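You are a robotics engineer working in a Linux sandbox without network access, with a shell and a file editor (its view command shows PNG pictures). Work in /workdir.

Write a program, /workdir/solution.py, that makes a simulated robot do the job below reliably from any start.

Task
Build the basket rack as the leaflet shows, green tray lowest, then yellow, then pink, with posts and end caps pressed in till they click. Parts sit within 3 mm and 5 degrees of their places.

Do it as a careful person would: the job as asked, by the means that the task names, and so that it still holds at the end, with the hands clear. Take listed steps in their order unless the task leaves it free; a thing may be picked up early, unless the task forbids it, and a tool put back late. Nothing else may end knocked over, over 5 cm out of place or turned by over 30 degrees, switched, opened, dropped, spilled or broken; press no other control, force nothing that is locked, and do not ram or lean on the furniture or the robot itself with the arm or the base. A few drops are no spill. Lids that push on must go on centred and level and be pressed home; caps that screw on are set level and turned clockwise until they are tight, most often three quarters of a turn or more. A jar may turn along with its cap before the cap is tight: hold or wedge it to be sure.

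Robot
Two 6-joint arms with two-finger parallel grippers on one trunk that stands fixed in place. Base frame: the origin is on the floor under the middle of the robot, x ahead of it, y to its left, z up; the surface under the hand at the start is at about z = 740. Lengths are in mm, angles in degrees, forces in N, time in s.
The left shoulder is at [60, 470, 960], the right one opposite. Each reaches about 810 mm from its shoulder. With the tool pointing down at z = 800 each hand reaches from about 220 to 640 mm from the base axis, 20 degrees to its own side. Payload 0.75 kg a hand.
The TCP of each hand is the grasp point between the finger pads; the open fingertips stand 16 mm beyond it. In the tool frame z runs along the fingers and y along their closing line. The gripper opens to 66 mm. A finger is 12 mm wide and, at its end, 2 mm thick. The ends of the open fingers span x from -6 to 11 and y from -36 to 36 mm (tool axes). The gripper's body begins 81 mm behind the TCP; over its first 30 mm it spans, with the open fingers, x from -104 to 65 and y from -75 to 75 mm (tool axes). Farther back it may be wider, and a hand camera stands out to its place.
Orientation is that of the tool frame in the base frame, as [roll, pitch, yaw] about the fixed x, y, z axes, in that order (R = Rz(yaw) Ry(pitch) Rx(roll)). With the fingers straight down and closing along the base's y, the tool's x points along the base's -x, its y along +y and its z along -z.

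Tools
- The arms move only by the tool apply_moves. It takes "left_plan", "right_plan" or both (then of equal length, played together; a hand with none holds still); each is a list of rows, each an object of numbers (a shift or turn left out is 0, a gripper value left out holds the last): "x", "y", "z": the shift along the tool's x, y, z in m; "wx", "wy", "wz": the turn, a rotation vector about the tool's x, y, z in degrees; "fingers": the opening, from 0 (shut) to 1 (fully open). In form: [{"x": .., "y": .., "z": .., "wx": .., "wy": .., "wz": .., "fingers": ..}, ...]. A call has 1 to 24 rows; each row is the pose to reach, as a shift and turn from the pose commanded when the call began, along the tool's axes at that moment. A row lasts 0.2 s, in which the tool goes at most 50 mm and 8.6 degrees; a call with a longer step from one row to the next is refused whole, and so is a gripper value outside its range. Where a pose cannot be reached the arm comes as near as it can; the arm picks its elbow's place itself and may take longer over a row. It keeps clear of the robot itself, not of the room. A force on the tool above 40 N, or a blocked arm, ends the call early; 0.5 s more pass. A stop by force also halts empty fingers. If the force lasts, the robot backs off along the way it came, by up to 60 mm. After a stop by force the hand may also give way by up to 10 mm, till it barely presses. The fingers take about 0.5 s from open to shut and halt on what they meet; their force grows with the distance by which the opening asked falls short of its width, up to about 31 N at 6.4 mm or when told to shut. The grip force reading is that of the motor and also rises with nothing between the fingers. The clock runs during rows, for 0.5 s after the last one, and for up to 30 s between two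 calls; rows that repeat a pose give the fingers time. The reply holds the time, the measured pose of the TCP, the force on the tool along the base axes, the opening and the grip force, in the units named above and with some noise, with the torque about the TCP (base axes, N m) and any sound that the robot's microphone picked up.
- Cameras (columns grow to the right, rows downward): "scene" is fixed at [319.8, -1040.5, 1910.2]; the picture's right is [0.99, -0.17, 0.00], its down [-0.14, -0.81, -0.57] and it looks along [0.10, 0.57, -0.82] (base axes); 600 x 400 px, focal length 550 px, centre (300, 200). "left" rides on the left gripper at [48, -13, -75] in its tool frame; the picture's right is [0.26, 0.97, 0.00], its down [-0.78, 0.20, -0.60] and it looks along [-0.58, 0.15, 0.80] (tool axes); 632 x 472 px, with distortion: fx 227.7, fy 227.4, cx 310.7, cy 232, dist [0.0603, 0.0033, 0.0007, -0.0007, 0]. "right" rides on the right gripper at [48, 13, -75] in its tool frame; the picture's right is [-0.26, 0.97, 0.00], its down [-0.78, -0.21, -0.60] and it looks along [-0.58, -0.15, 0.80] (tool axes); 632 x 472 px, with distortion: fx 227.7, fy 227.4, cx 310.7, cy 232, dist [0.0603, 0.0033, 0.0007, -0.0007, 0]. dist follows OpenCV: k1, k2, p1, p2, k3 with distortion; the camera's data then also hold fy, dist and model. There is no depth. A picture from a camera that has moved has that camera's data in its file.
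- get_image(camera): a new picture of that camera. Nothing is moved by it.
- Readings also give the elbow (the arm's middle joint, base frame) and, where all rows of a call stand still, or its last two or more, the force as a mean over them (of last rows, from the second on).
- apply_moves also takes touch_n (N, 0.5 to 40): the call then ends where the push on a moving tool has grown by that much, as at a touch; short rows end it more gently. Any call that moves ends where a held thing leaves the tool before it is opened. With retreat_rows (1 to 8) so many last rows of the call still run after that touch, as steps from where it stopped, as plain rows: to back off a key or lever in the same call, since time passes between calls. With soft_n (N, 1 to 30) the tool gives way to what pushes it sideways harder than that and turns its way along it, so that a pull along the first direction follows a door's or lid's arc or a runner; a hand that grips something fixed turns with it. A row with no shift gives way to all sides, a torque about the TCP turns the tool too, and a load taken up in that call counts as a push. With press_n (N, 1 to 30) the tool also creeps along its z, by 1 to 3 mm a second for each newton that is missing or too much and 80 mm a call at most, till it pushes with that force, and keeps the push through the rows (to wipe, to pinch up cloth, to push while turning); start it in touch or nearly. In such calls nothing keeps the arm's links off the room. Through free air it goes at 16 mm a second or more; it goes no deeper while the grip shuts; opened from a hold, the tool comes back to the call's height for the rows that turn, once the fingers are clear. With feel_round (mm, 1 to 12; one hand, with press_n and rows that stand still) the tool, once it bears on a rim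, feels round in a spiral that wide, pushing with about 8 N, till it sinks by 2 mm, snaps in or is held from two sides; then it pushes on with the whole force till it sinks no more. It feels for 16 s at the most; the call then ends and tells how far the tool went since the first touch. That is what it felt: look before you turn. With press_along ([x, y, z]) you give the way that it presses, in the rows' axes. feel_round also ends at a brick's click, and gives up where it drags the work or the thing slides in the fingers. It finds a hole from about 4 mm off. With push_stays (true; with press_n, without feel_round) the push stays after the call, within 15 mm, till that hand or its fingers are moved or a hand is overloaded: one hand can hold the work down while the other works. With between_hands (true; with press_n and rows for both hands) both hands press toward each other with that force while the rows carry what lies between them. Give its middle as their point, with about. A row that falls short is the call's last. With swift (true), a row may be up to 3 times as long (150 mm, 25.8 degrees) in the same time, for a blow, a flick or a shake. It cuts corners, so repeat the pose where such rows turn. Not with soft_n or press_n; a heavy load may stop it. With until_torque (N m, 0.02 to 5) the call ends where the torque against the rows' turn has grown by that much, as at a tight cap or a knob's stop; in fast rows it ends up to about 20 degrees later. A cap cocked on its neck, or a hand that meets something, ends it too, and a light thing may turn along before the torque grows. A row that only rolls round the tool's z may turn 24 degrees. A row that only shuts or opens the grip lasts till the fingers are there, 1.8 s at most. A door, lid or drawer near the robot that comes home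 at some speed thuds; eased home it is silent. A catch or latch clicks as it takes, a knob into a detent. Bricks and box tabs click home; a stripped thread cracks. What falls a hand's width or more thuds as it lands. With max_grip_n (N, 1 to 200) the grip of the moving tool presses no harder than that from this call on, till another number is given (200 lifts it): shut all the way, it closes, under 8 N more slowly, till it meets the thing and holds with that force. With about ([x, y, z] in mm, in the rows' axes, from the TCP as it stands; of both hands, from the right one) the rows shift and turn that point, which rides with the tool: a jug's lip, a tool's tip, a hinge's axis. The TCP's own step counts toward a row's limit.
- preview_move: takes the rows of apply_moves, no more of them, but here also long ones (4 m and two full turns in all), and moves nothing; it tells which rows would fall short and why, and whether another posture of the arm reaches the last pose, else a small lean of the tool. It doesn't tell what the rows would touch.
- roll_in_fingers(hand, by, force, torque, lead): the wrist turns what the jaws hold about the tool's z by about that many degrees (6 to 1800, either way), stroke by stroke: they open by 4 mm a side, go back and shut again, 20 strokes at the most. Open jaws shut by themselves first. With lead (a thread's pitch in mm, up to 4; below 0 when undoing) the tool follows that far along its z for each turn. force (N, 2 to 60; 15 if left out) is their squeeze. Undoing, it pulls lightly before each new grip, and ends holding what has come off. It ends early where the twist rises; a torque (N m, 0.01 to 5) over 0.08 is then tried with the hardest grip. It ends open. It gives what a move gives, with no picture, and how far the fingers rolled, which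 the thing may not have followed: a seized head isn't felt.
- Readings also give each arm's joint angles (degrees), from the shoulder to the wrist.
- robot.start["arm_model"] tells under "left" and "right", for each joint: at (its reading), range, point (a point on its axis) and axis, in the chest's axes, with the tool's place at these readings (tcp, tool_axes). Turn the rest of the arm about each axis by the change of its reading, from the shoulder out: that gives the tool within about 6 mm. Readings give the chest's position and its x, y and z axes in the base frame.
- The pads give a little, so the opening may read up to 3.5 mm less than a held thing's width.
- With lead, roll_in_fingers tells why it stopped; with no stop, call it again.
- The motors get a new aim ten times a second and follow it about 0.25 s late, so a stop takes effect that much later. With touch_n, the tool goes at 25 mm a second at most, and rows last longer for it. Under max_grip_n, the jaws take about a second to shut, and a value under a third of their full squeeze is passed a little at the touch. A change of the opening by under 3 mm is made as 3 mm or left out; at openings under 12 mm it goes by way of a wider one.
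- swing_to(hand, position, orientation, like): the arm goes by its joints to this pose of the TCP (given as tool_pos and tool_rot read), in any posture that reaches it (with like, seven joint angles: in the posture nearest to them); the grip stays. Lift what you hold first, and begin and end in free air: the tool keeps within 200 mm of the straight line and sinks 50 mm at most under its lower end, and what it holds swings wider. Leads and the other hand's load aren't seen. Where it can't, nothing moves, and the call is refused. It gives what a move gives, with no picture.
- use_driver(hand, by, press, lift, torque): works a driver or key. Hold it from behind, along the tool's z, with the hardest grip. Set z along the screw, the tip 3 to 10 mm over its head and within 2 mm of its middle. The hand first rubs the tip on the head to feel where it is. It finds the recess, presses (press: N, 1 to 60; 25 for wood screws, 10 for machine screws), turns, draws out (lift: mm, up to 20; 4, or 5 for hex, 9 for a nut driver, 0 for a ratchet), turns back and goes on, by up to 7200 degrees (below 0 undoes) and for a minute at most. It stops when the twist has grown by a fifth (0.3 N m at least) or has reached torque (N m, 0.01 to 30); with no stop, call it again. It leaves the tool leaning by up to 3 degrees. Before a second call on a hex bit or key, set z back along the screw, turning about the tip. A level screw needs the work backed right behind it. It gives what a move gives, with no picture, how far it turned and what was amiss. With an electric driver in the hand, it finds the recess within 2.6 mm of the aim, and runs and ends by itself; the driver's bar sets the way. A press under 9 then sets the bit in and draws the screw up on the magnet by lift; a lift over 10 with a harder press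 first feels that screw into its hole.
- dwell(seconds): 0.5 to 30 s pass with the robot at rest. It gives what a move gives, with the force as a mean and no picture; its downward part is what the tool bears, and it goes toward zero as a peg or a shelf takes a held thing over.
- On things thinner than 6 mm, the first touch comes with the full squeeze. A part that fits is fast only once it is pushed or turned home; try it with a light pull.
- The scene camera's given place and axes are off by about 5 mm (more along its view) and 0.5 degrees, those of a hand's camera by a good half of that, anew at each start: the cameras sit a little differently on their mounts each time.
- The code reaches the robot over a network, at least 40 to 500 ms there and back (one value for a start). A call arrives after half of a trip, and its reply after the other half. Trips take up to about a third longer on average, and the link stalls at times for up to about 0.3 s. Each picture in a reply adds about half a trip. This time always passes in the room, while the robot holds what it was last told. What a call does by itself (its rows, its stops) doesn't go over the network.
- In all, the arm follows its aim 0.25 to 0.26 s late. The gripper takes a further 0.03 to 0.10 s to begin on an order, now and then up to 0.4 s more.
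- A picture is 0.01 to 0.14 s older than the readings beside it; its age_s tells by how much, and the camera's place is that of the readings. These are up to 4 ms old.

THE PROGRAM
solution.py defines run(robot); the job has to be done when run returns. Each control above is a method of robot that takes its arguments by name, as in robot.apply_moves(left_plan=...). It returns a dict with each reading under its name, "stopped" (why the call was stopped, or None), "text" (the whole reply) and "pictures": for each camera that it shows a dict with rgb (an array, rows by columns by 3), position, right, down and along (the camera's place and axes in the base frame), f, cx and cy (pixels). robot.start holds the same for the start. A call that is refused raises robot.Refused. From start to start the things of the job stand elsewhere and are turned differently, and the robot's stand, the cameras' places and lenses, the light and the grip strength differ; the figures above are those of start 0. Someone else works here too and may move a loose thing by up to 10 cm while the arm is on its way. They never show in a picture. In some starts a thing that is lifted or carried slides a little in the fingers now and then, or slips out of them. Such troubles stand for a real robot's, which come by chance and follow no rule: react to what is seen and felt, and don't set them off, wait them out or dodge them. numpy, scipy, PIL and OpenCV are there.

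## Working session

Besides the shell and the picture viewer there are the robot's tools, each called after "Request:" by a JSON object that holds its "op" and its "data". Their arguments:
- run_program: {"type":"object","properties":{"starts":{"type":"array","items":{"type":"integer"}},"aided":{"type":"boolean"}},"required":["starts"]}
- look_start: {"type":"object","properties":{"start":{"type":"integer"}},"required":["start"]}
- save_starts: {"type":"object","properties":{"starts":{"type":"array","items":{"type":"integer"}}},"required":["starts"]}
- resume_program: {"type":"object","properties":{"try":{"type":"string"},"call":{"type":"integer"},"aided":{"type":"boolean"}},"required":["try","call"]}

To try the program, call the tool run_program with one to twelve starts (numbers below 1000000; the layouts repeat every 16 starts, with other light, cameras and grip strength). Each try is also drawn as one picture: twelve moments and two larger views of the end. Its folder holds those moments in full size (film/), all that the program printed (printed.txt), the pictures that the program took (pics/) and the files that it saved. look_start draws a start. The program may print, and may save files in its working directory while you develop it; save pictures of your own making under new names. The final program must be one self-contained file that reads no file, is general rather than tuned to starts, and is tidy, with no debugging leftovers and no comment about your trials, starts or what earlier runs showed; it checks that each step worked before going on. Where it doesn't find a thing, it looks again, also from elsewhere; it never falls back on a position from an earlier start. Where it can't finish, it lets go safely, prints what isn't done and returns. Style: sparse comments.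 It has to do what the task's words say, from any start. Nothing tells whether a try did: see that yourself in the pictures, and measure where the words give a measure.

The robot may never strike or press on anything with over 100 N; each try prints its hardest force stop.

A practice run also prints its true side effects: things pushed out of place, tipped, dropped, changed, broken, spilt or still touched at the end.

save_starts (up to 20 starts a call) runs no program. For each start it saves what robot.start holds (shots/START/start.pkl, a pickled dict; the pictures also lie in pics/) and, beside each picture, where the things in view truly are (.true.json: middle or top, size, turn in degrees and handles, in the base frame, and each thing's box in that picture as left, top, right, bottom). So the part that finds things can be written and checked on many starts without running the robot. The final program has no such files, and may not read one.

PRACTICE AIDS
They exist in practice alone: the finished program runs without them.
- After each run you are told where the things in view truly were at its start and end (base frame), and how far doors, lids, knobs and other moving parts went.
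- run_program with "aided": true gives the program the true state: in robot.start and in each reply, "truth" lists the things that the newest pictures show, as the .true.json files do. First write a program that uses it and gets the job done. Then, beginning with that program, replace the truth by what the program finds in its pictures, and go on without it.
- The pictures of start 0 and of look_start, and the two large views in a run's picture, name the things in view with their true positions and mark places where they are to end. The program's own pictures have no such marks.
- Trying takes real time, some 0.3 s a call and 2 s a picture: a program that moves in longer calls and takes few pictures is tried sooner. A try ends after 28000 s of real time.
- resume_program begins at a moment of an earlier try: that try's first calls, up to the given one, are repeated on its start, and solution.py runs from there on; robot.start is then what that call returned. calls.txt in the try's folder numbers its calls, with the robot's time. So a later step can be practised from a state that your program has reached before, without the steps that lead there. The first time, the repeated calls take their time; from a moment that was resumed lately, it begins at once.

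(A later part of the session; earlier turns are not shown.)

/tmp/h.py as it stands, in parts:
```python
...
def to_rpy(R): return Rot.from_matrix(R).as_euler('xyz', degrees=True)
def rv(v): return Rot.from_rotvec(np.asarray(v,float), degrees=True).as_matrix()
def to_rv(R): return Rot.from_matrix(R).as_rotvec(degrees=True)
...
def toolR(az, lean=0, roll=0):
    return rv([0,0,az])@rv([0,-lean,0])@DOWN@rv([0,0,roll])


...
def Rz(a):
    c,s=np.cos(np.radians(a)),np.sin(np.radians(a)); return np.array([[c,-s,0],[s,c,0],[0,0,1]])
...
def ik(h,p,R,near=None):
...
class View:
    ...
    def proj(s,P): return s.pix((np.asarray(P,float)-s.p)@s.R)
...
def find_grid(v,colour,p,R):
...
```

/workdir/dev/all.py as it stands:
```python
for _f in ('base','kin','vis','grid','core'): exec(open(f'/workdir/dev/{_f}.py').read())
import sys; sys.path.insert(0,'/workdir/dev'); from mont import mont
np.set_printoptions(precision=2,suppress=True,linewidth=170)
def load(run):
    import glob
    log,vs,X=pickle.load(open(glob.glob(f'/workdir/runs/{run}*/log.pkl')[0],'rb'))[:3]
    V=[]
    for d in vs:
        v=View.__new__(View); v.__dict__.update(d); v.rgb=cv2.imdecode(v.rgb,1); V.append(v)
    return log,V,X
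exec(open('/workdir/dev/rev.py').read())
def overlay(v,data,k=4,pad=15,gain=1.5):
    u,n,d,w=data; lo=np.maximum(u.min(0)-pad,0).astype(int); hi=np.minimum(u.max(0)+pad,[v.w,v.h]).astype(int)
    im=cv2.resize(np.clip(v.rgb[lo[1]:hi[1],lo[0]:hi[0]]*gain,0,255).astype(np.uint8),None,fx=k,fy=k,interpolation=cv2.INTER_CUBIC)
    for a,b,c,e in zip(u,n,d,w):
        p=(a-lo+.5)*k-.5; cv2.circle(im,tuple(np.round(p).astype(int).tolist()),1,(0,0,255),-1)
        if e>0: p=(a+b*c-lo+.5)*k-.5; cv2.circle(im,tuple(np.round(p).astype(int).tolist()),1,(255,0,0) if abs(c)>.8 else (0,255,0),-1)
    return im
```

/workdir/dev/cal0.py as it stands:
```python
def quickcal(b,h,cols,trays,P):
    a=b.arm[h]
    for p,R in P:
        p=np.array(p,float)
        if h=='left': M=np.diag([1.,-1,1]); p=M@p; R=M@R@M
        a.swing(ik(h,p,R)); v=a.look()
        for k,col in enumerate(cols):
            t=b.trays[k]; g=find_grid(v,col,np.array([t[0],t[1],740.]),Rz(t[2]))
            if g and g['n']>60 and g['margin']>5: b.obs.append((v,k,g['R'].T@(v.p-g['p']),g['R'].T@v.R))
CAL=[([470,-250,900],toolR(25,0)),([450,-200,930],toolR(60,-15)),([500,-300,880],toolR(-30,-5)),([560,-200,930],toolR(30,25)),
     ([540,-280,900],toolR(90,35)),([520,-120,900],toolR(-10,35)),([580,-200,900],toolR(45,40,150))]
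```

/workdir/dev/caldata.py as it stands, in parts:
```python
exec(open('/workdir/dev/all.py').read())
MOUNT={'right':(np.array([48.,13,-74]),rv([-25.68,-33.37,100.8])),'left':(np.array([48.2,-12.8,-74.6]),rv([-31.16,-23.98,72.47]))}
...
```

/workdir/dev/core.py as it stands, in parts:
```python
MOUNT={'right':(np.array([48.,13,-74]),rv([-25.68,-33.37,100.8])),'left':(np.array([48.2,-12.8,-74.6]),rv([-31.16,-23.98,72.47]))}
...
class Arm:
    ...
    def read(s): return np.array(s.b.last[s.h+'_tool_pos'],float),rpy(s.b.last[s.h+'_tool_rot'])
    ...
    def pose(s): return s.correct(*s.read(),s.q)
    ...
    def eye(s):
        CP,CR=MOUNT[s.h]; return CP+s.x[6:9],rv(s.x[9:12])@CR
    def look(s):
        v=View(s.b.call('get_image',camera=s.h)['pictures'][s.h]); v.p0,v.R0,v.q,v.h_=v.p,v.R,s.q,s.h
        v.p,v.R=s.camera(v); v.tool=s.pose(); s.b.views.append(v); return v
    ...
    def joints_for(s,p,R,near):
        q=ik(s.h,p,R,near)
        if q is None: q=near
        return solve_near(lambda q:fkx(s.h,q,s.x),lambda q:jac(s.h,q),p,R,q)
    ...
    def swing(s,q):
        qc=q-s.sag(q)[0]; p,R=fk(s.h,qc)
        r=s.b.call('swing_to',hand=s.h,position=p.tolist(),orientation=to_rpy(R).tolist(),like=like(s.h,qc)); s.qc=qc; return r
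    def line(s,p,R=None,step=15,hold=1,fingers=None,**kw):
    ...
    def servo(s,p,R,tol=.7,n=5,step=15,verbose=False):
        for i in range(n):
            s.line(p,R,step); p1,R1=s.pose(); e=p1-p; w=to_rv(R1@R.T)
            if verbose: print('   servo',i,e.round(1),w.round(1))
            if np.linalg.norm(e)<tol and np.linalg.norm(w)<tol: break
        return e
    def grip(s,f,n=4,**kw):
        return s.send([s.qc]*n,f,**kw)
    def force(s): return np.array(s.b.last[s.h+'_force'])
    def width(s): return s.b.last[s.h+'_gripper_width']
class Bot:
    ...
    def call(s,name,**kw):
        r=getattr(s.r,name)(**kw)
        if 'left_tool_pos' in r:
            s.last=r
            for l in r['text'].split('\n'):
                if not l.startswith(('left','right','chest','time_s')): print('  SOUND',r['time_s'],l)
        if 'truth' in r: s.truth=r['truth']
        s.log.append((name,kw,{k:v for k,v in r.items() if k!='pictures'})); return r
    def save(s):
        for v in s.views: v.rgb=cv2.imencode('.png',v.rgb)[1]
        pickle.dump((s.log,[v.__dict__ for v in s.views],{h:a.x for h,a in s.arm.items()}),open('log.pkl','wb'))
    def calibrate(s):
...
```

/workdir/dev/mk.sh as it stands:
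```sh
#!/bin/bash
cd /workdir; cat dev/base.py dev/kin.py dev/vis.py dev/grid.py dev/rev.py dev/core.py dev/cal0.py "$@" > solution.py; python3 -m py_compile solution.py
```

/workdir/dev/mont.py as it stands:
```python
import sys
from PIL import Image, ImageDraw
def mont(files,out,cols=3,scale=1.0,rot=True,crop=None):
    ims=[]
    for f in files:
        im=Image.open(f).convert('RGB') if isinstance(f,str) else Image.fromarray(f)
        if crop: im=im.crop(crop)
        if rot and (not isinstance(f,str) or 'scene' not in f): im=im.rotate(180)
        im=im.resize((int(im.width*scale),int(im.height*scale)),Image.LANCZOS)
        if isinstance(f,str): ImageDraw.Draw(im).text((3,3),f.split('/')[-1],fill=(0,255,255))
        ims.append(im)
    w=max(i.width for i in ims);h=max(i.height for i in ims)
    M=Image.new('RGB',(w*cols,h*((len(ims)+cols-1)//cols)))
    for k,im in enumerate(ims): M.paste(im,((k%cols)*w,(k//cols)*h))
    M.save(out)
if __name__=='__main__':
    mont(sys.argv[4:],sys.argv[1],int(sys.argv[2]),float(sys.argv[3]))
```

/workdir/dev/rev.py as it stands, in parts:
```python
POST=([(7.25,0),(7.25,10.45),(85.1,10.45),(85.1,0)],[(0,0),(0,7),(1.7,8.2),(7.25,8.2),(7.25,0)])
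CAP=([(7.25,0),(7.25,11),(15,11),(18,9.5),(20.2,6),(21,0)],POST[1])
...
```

View /workdir/v/a.png

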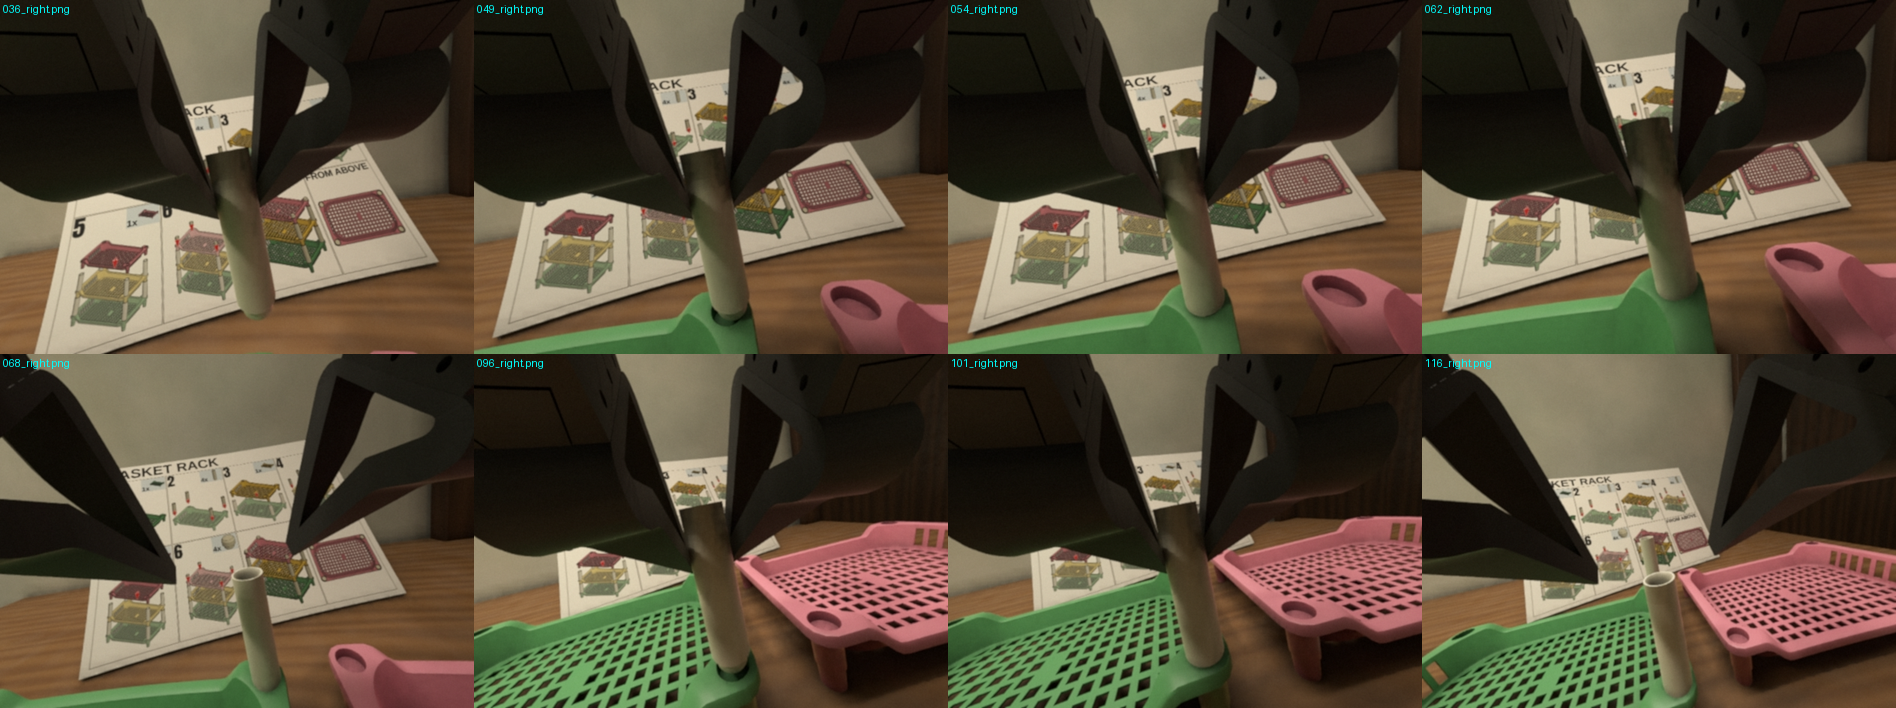

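```bash
cd /workdir
python3 - <<'E'
exec(open('/workdir/dev/all.py').read())
ims=[]
for s in range(16):
    st=pickle.load(open(f'shots/{s}/start.pkl','rb')); v=View(st['pictures']['scene'])
    X,Y=np.meshgrid(np.arange(200,1050,3),np.arange(600,-900,-3)); P=np.stack([X,Y,0*X+745],-1)
    u=v.proj(P).astype(np.float32); im=cv2.remap(v.rgb,u[...,0],u[...,1],cv2.INTER_AREA)
    im=np.clip(im*1.3,0,255).astype(np.uint8)
    for y in range(-800,600,200): cv2.line(im,(0,(600-y)//3),(283,(600-y)//3),(0,255,255),1); cv2.putText(im,str(y),(0,(600-y)//3-2),0,.35,(0,255,255))
    for x in range(300,1050,200): cv2.line(im,((x-200)//3,0),((x-200)//3,500),(0,255,255),1)
    cv2.putText(im,str(s),(230,20),0,.6,(255,255,255)); ims.append(im)
mont(ims,'v/a.png',8,.88,rot=False)
E
```

```text
(no output)
```

View /workdir/v/a.png

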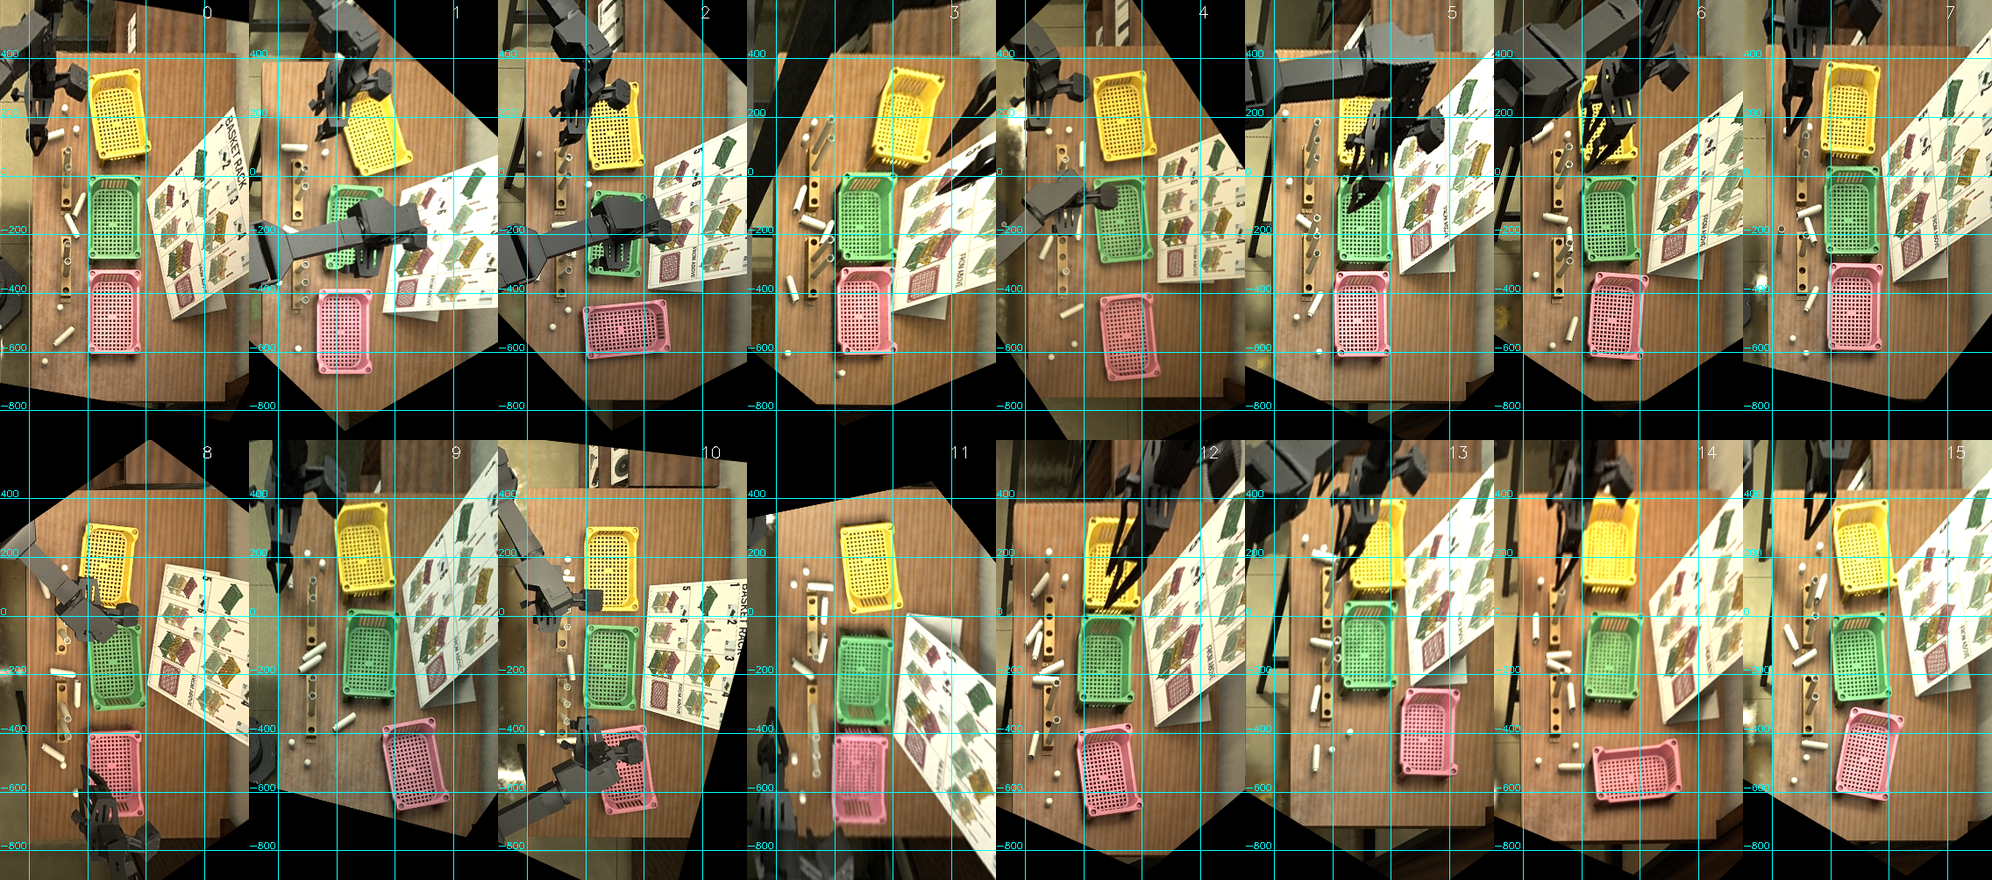

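```bash
cd /workdir
python3 - <<'E'
exec(open('/workdir/dev/all.py').read())
log,V,X=load('007')
def tray_rect(v,g,z,u0,u1,v0,v1,k):
    A,B=np.meshgrid(np.arange(u0,u1,1/k),np.arange(v1,v0,-1/k)); P=np.stack([A,B,0*A+z],-1)@g['R'].T+g['p']
    u=v.proj(P).astype(np.float32); im=cv2.remap(v.rgb,u[...,0],u[...,1],cv2.INTER_CUBIC); im=np.clip(im*1.2,0,255).astype(np.uint8)
    for t in range(v0,v1,5): im[int((v1-t)*k)-1,:10+10*(t%10==0)]=255
    for t in range(u0,u1,5): im[:10+10*(t%10==0),int((t-u0)*k)]=255
    return im
ims=[]
for i in (0,2,3,4,5,23,22):
    v=V[i]; col,t=('green',(576.6,-165,-90.5)) if i<7 else ('pink',(574,-480.3,-90.5))
    g=find_grid(v,col,np.array([t[0],t[1],740.]),Rz(t[2])); print(i,g['n'],g['margin'],g['R'].T@(v.p-g['p']))
    if i in (0,3,4,23): ims.append(tray_rect(v,g,26,-150,150,-100,-50,6))
mont(ims,'v/a.png',1,1,rot=False)
E
```

```text
0 116 8 [  98.44 -151.01  238.26]
2 68 8 [ 107.46 -104.11  209.77]
3 118 17 [ 66.72 -84.98 226.03]
4 150 9 [197.65 -43.05 198.57]
5 128 20 [ -65.59 -131.63  195.97]
23 97 16 [-133.85  -81.21  141.07]
22 88 14 [-132.55 -121.17  161.83]
```

View /workdir/v/a.png

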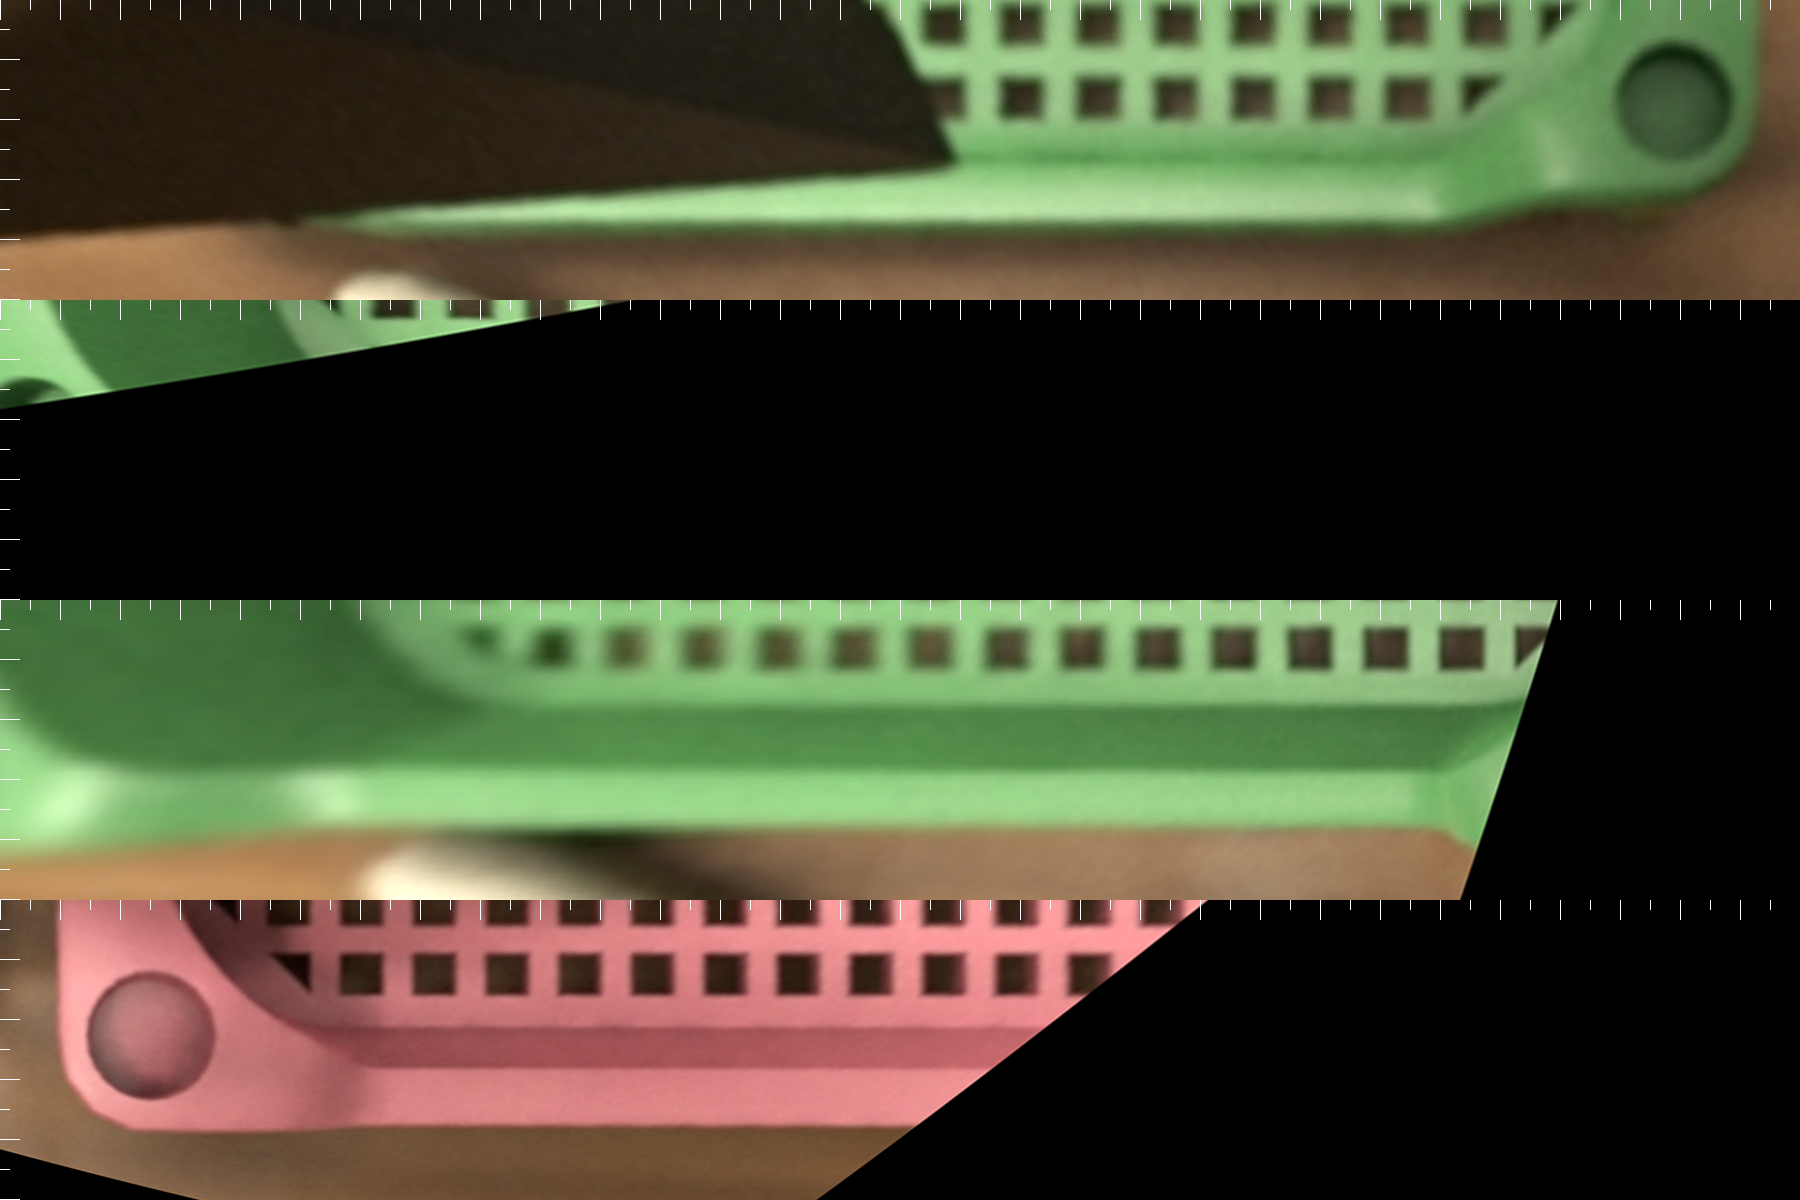

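```bash
cd /workdir
cat > dev/e8.py <<'E'
def tool_of(a,v):
    pc,Rc=a.eye(); R=v.R@Rc.T; return v.p-R@pc,R
def run(robot):
    np.set_printoptions(precision=1,suppress=True,linewidth=170)
    b=Bot(robot); a=b.arm['right']; l=b.arm['left']
    b.trays=[np.array([572,-160,-90.]),np.array([585,183,-81.]),np.array([572,-475,-90.])]
    l.swing(ik('left',[300,400,1020],toolR(0,10)))
    quickcal(b,'right',['green','yellow','pink'],b.trays,CAL)
    b.calibrate(); print(a.x)
    try:
        t=b.trays[2]; tp,tR=np.array([t[0],t[1],740.]),Rz(t[2])
        first=True
        for tilt,lean,u,vz in ((25,20,0,(-84.2,26)),(12,20,0,(-82.5,30)),(0,20,0,(-81,33)),(25,35,30,(-84.2,26))):
            Rg=rv([tilt,0,0])@toolR(180,lean); pg=np.array([u,*vz])
            R=tR@Rg; P=tp+tR@pg
            if first: a.swing(a.joints_for(P-60*R[:,2],R,ik('right',P,R))); first=False
            a.grip(.55); a.servo(P-35*R[:,2],R,tol=2); v=a.look(); g=find_grid(v,'pink',tp,tR); tp,tR=g['p'],g['R']
            R=tR@Rg; P=tp+tR@pg; a.servo(P,R,tol=1)
            def see(tag):
                v=a.look(); p,Rt=tool_of(a,v); Re=Rt@Rg.T; g=find_grid(v,'pink',p-Re@pg,Re)
                if not g: print(tag,None); return
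                print(tag,'tcp in tray',g['R'].T@(p-g['p']),'rot',to_rv(Re.T@g['R']),'world',g['p'],to_rpy(g['R']),g['n'],g['margin'],a.width(),a.force()); return g
            print('tilt',tilt); see('open'); a.grip(0); see('shut')
            p0,R0=a.pose(); a.line(p0+[0,0,50],R0,step=8); see('up')
            a.line(p0+[0,-30,90],R0,step=25); a.line(p0+[0,0,50],R0,step=25); b.call('dwell',seconds=5); see('shaken')
            b.call('get_image',camera='scene')
            a.line(p0+[0,0,1],R0,step=6); see('down'); a.grip(.55); g=see('let go'); tp,tR=g['p'],g['R']
            a.line(p0-40*R0[:,2],R0)
    finally: b.save()
E
dev/mk.sh dev/e8.py
```

```text
(no output)
```

Request:
{"op": "run_program", "data": {"starts": [0], "aided": true}}

```text
start 0: the program ran to its end; ended at 152 s after 101 calls; force stops 0; side effects: rk high is still touched; picture: runs/009_start0/film.png
truly, at the start (base frame, mm): basket tray middle [572.0, -160.0, 762.0], turned -90.0 degrees; basket tray middle [585.0, 183.0, 762.0], turned -81.0 degrees; basket tray middle [572.0, -475.0, 762.0], turned -90.0 degrees; rack post middle [361.0, 139.0, 751.0], turned -162.0 degrees; rack post middle [412.0, 17.0, 786.0], turned -90.0 degrees; rack post middle [412.0, -38.0, 786.0], turned -90.0 degrees; rack post middle [457.0, -97.0, 751.0], turned 66.0 degrees; rack post middle [433.0, -171.0, 751.0], turned -63.0 degrees; rack post middle [412.0, -283.0, 786.0], turned -90.0 degrees; rack post middle [412.0, -338.0, 786.0], turned -90.0 degrees; rack post middle [406.0, -545.0, 751.0], turned -138.0 degrees; end cap middle [406.0, 231.0, 750.0], turned -120.0 degrees; end cap middle [446.0, 160.0, 750.0], turned 107.0 degrees; end cap middle [393.0, -447.0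, 750.0], turned -100.0 degrees; end cap middle [342.0, -630.0, 750.0], turned 91.0 degrees
truly, at the end (base frame, mm): basket tray middle [572.0, -160.0, 762.0], turned -90.0 degrees; basket tray middle [585.0, 183.0, 762.0], turned -81.0 degrees; basket tray middle [539.0, -490.0, 772.0], turned -88.0 degrees; rack post middle [361.0, 139.0, 751.0], turned -162.0 degrees; rack post middle [412.0, 17.0, 786.0], turned -90.0 degrees; rack post middle [412.0, -38.0, 786.0], turned -90.0 degrees; rack post middle [457.0, -97.0, 751.0], turned 66.0 degrees; rack post middle [433.0, -171.0, 751.0], turned -63.0 degrees; rack post middle [412.0, -283.0, 786.0], turned -90.0 degrees; rack post middle [412.0, -338.0, 786.0], turned -90.0 degrees; rack post middle [406.0, -545.0, 751.0], turned -138.0 degrees; end cap middle [406.0, 231.0, 750.0], turned -120.0 degrees; end cap middle [446.0, 160.0, 750.0], turned 107.0 degrees; end cap middle [342.0, -630.0, 750.0], turned 91.0 degrees; leaflet middle [827.0, -257.0, 873.0], turned -78.0 degrees
cal rms [0.2 9.4 0.3 0.1 0.2 0.1] [[ 616.3 -243.9  -98.9]
 [ 683.2  115.   -90.1]
 [ 567.7 -555.5  -98.9]]
[-8.5  0.2  0.2 -1.4 -0.5  1.8  0.6 -3.4  3.2  0.3 -0.1  0.1 -0.  -0.   0.9 -0.2 -0.4  0.7  0.9  0.   0.1]
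tilt 25
open tcp in tray [  0.7 -83.6  26.1] rot [-0.  -0.1  0.3] world [ 568.3 -555.9  740.9] [  0.1  -0.1 -98.8] 86 10 35.5 [ 2.4 -0.3  0.6]
shut tcp in tray [  0.7 -82.2  26. ] rot [-0.7  0.2 -0.4] world [ 567.1 -556.1  741.3] [ -0.2  -0.1 -99.2] 81 8 10.4 [ 1.4 -1.7  0.7]
up None
shaken None
down tcp in tray [  0.4 -80.8  23.1] rot [-3.9  0.6 -0.5] world [ 568.1 -555.5  744.8] [ -2.8  -0.1 -99.2] 73 8 9.4 [-2.1 -0.2  5. ]
let go tcp in tray [  0.6 -78.   31.2] rot [-1.   0.7 -0.6] world [ 566.9 -555.8  740.7] [  0.1  -0.1 -99.2] 91 11 36.4 [0.  0.6 0. ]
tilt 12
open tcp in tray [ -0.1 -81.7  29.4] rot [-0.  -0.2  0.1] world [ 566.7 -555.7  740.5] [  0.1  -0.1 -99.2] 71 10 36.4 [0.  0.6 1.4]
shut tcp in tray [  0.  -81.1  29.5] rot [-0.  -0.1 -0.3] world [ 565.8 -556.   740.7] [  0.1  -0.1 -99.4] 69 8 14.6 [-1.8  0.6  1.7]
up None
shaken None
down tcp in tray [ -0.5 -79.7  25.5] rot [-3.   0.1 -1.9] world [ 564.8 -556.2  743.7] [  -2.4   -0.1 -100.5] 69 8 14.0 [-2.4  0.5  7. ]
let go tcp in tray [ -0.3 -79.2  32.3] rot [-0.4  0.2 -2.2] world [ 565.1 -556.2  740.6] [   0.1   -0.  -100.4] 76 10 36.2 [ 0.  -0.5 -0.4]
tilt 0
open tcp in tray [ -0.  -81.6  32.4] rot [0.2 0.1 0.1] world [ 565.2 -556.3  740.2] [   0.1    0.  -100.4] 56 6 36.2 [ 1.  -1.2  0.1]
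shut tcp in tray [ -0.1 -78.8  32.5] rot [ 0.1 -0.2 -0.3] world [ 562.2 -555.5  740.4] [   0.    -0.  -100.7] 57 6 16.6 [-1.   0.9  2.6]
up None
shaken None
down tcp in tray [  0.2 -80.5  38.1] rot [ 0.1 -0.2 -2.6] world [ 564.1 -557.9  739.9] [   0.1    0.  -103. ] 62 8 13.1 [-4.6 -0.6 11.6]
let go tcp in tray [  0.3 -80.7  38.2] rot [ 0.3 -0.2 -2.7] world [ 564.  -557.8  740.2] [   0.1    0.  -102.9] 64 9 36.2 [-1.3  0.2  0.7]
tilt 25
open tcp in tray [ 30.5 -83.3  26.1] rot [ 0.1 -0.  -0. ] world [ 563.9 -558.3  740.6] [   0.2   -0.1 -103. ] 70 7 35.8 [ 2.4 -0.7  0.4]
shut tcp in tray [ 30.8 -82.2  25.9] rot [-0.6  0.4 -0.7] world [ 563.5 -558.5  741.1] [  -0.1   -0.1 -103.4] 71 6 10.6 [ 1.7 -0.3  1.2]
up None
shaken None
down tcp in tray [ 30.6 -80.7  22.9] rot [-5.3  0.6 -0.2] world [ 565.2 -557.   746. ] [  -3.6   -0.1 -102.5] 56 3 9.4 [-2.1  0.9  5.3]
let go tcp in tray [-72.5 -33.7  19.7] rot [-1.   2.6 45.5] world [ 549.7 -611.5  753.9] [  0.8   0.8 -56.5] 45 1 36.4 [-2.   1.5  0.1]
```

```bash
cd /workdir; ls runs/009_start0/pics/*.png | tail -32 | tr '\n' ' ' | sed 's/runs.009_start0.pics.//g'; python3 dev/mont.py v/a.png 4 0.75 $(ls runs/009_start0/pics/*.png | tail -32 | awk 'NR==3||NR==4||NR==5||NR==6||NR==12||NR==14||NR==20||NR==22||NR==28||NR==30||NR==31||NR==32')
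```

```text
023_right.png 028_right.png 030_right.png 033_right.png 038_right.png 039_scene.png 041_right.png 044_right.png 049_right.png 052_right.png 055_right.png 057_right.png 063_right.png 064_scene.png 066_right.png 069_right.png 074_right.png 081_right.png 083_right.png 086_right.png 091_right.png 092_scene.png 094_right.png 097_right.png 101_right.png 106_right.png 108_right.png 111_right.png 116_right.png 117_scene.png 119_right.png 121_right.png 
```

View /workdir/v/a.png

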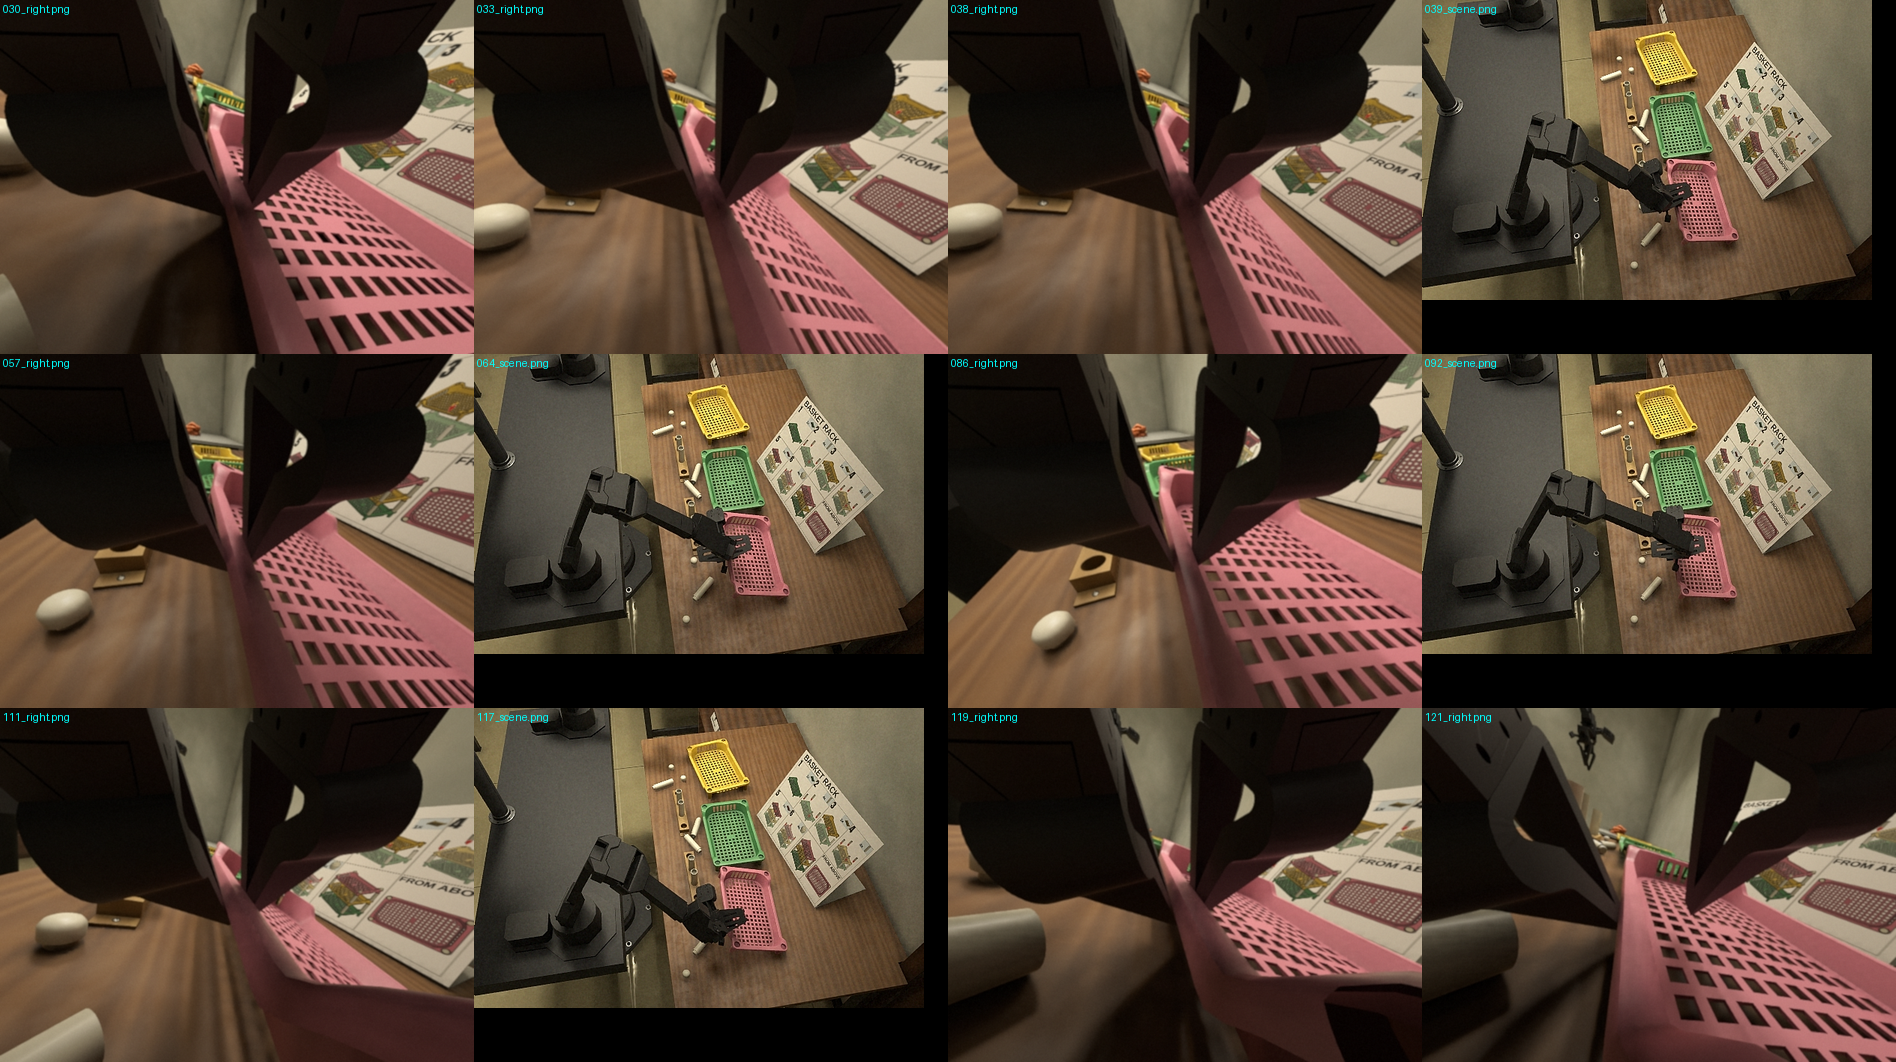

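```bash
cd /workdir; python3 - <<'E'
exec(open('/workdir/dev/all.py').read())
log,V,X=load('009')
CP,CR=MOUNT['right']; x=X['right']; pc,Rc=CP+x[6:9],rv(x[9:12])@CR
for k,(tilt,lean,u,vz) in enumerate(((25,20,0,(-84.2,26)),(12,20,0,(-82.5,30)),(0,20,0,(-81,33)),(25,35,30,(-84.2,26)))):
    Rg=rv([-tilt,0,0])@toolR(180,lean); Rg=rv([tilt,0,0])@toolR(180,lean); pg=np.array([u,*vz])
    for j in (2,3,4,5):
        v=V[7+7*k+j]; Rt=v.R@Rc.T; p=v.p-Rt@pc; best=None
        for d in range(0,40,4):
            Re=Rt@Rg.T@rv([-d,0,0]); g=find_grid(v,'pink',p-Re@pg,Re)
            if g and (best is None or g['n']>best['n']): best=g
        g=best
        if g: print(tilt,j,'tcp in tray',g['R'].T@(p-g['p']),'rot',to_rv(Rg@Rt.T@g['R']),g['n'],g['margin'],round(g['res'],2))
for n,k,r in log:
    if n=='dwell': print(r['right_force'],r['right_torque'],r['right_gripper_width'],r['right_grasp_force'])
E
```

```text
25 2 tcp in tray [  0.66 -82.24  25.99] rot [-0.68  0.19 -0.35] 81 8 0.06
25 3 tcp in tray [  0.49 -81.54  24.23] rot [-18.34   0.36   0.39] 73 9 0.11
25 4 tcp in tray [  0.48 -80.78  23.64] rot [-20.24   0.36   0.31] 71 9 0.11
25 5 tcp in tray [  0.44 -80.75  23.09] rot [-3.94  0.59 -0.47] 73 8 0.08
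12 2 tcp in tray [  0.01 -81.1   29.46] rot [-0.   -0.08 -0.31] 69 8 0.06
12 3 tcp in tray [ -0.07 -84.16  28.3 ] rot [-18.88   0.59  -1.45] 79 8 0.11
12 4 tcp in tray [ -0.39 -82.04  25.01] rot [-21.91   0.15  -1.2 ] 80 7 0.12
12 5 tcp in tray [ -0.48 -79.68  25.5 ] rot [-3.01  0.06 -1.94] 69 8 0.06
0 2 tcp in tray [ -0.05 -78.81  32.5 ] rot [ 0.12 -0.15 -0.32] 57 6 0.06
0 3 tcp in tray [ -0.19 -84.64  33.92] rot [-18.48   0.22  -1.15] 78 8 0.09
0 4 tcp in tray [ -0.12 -85.12  34.77] rot [-18.5    0.39  -1.56] 78 10 0.1
0 5 tcp in tray [  0.18 -80.46  38.06] rot [ 0.06 -0.23 -2.59] 62 8 0.07
25 2 tcp in tray [ 30.84 -82.21  25.87] rot [-0.61  0.36 -0.69] 71 6 0.06
25 3 tcp in tray [-10.27 -81.7   24.45] rot [-18.23   0.43  -0.43] 31 0 0.13
25 4 tcp in tray [-10.48 -68.01  23.77] rot [-19.74   0.44   0.57] 17 0 0.08
25 5 tcp in tray [ 30.61 -80.73  22.87] rot [-5.35  0.6  -0.24] 56 3 0.08
[0.5, -0.9, 1.8] [0.04, -0.06, -0.05] 7.6 31.1
[0.9, -0.5, 3.5] [0.03, -0.23, -0.04] 8.6 30.7
[-1.2, -0.6, 2.2] [-0.04, -0.29, -0.01] 11.9 30.6
[0.7, -0.5, 2.1] [0.03, -0.11, 0.04] 7.9 30.9
```

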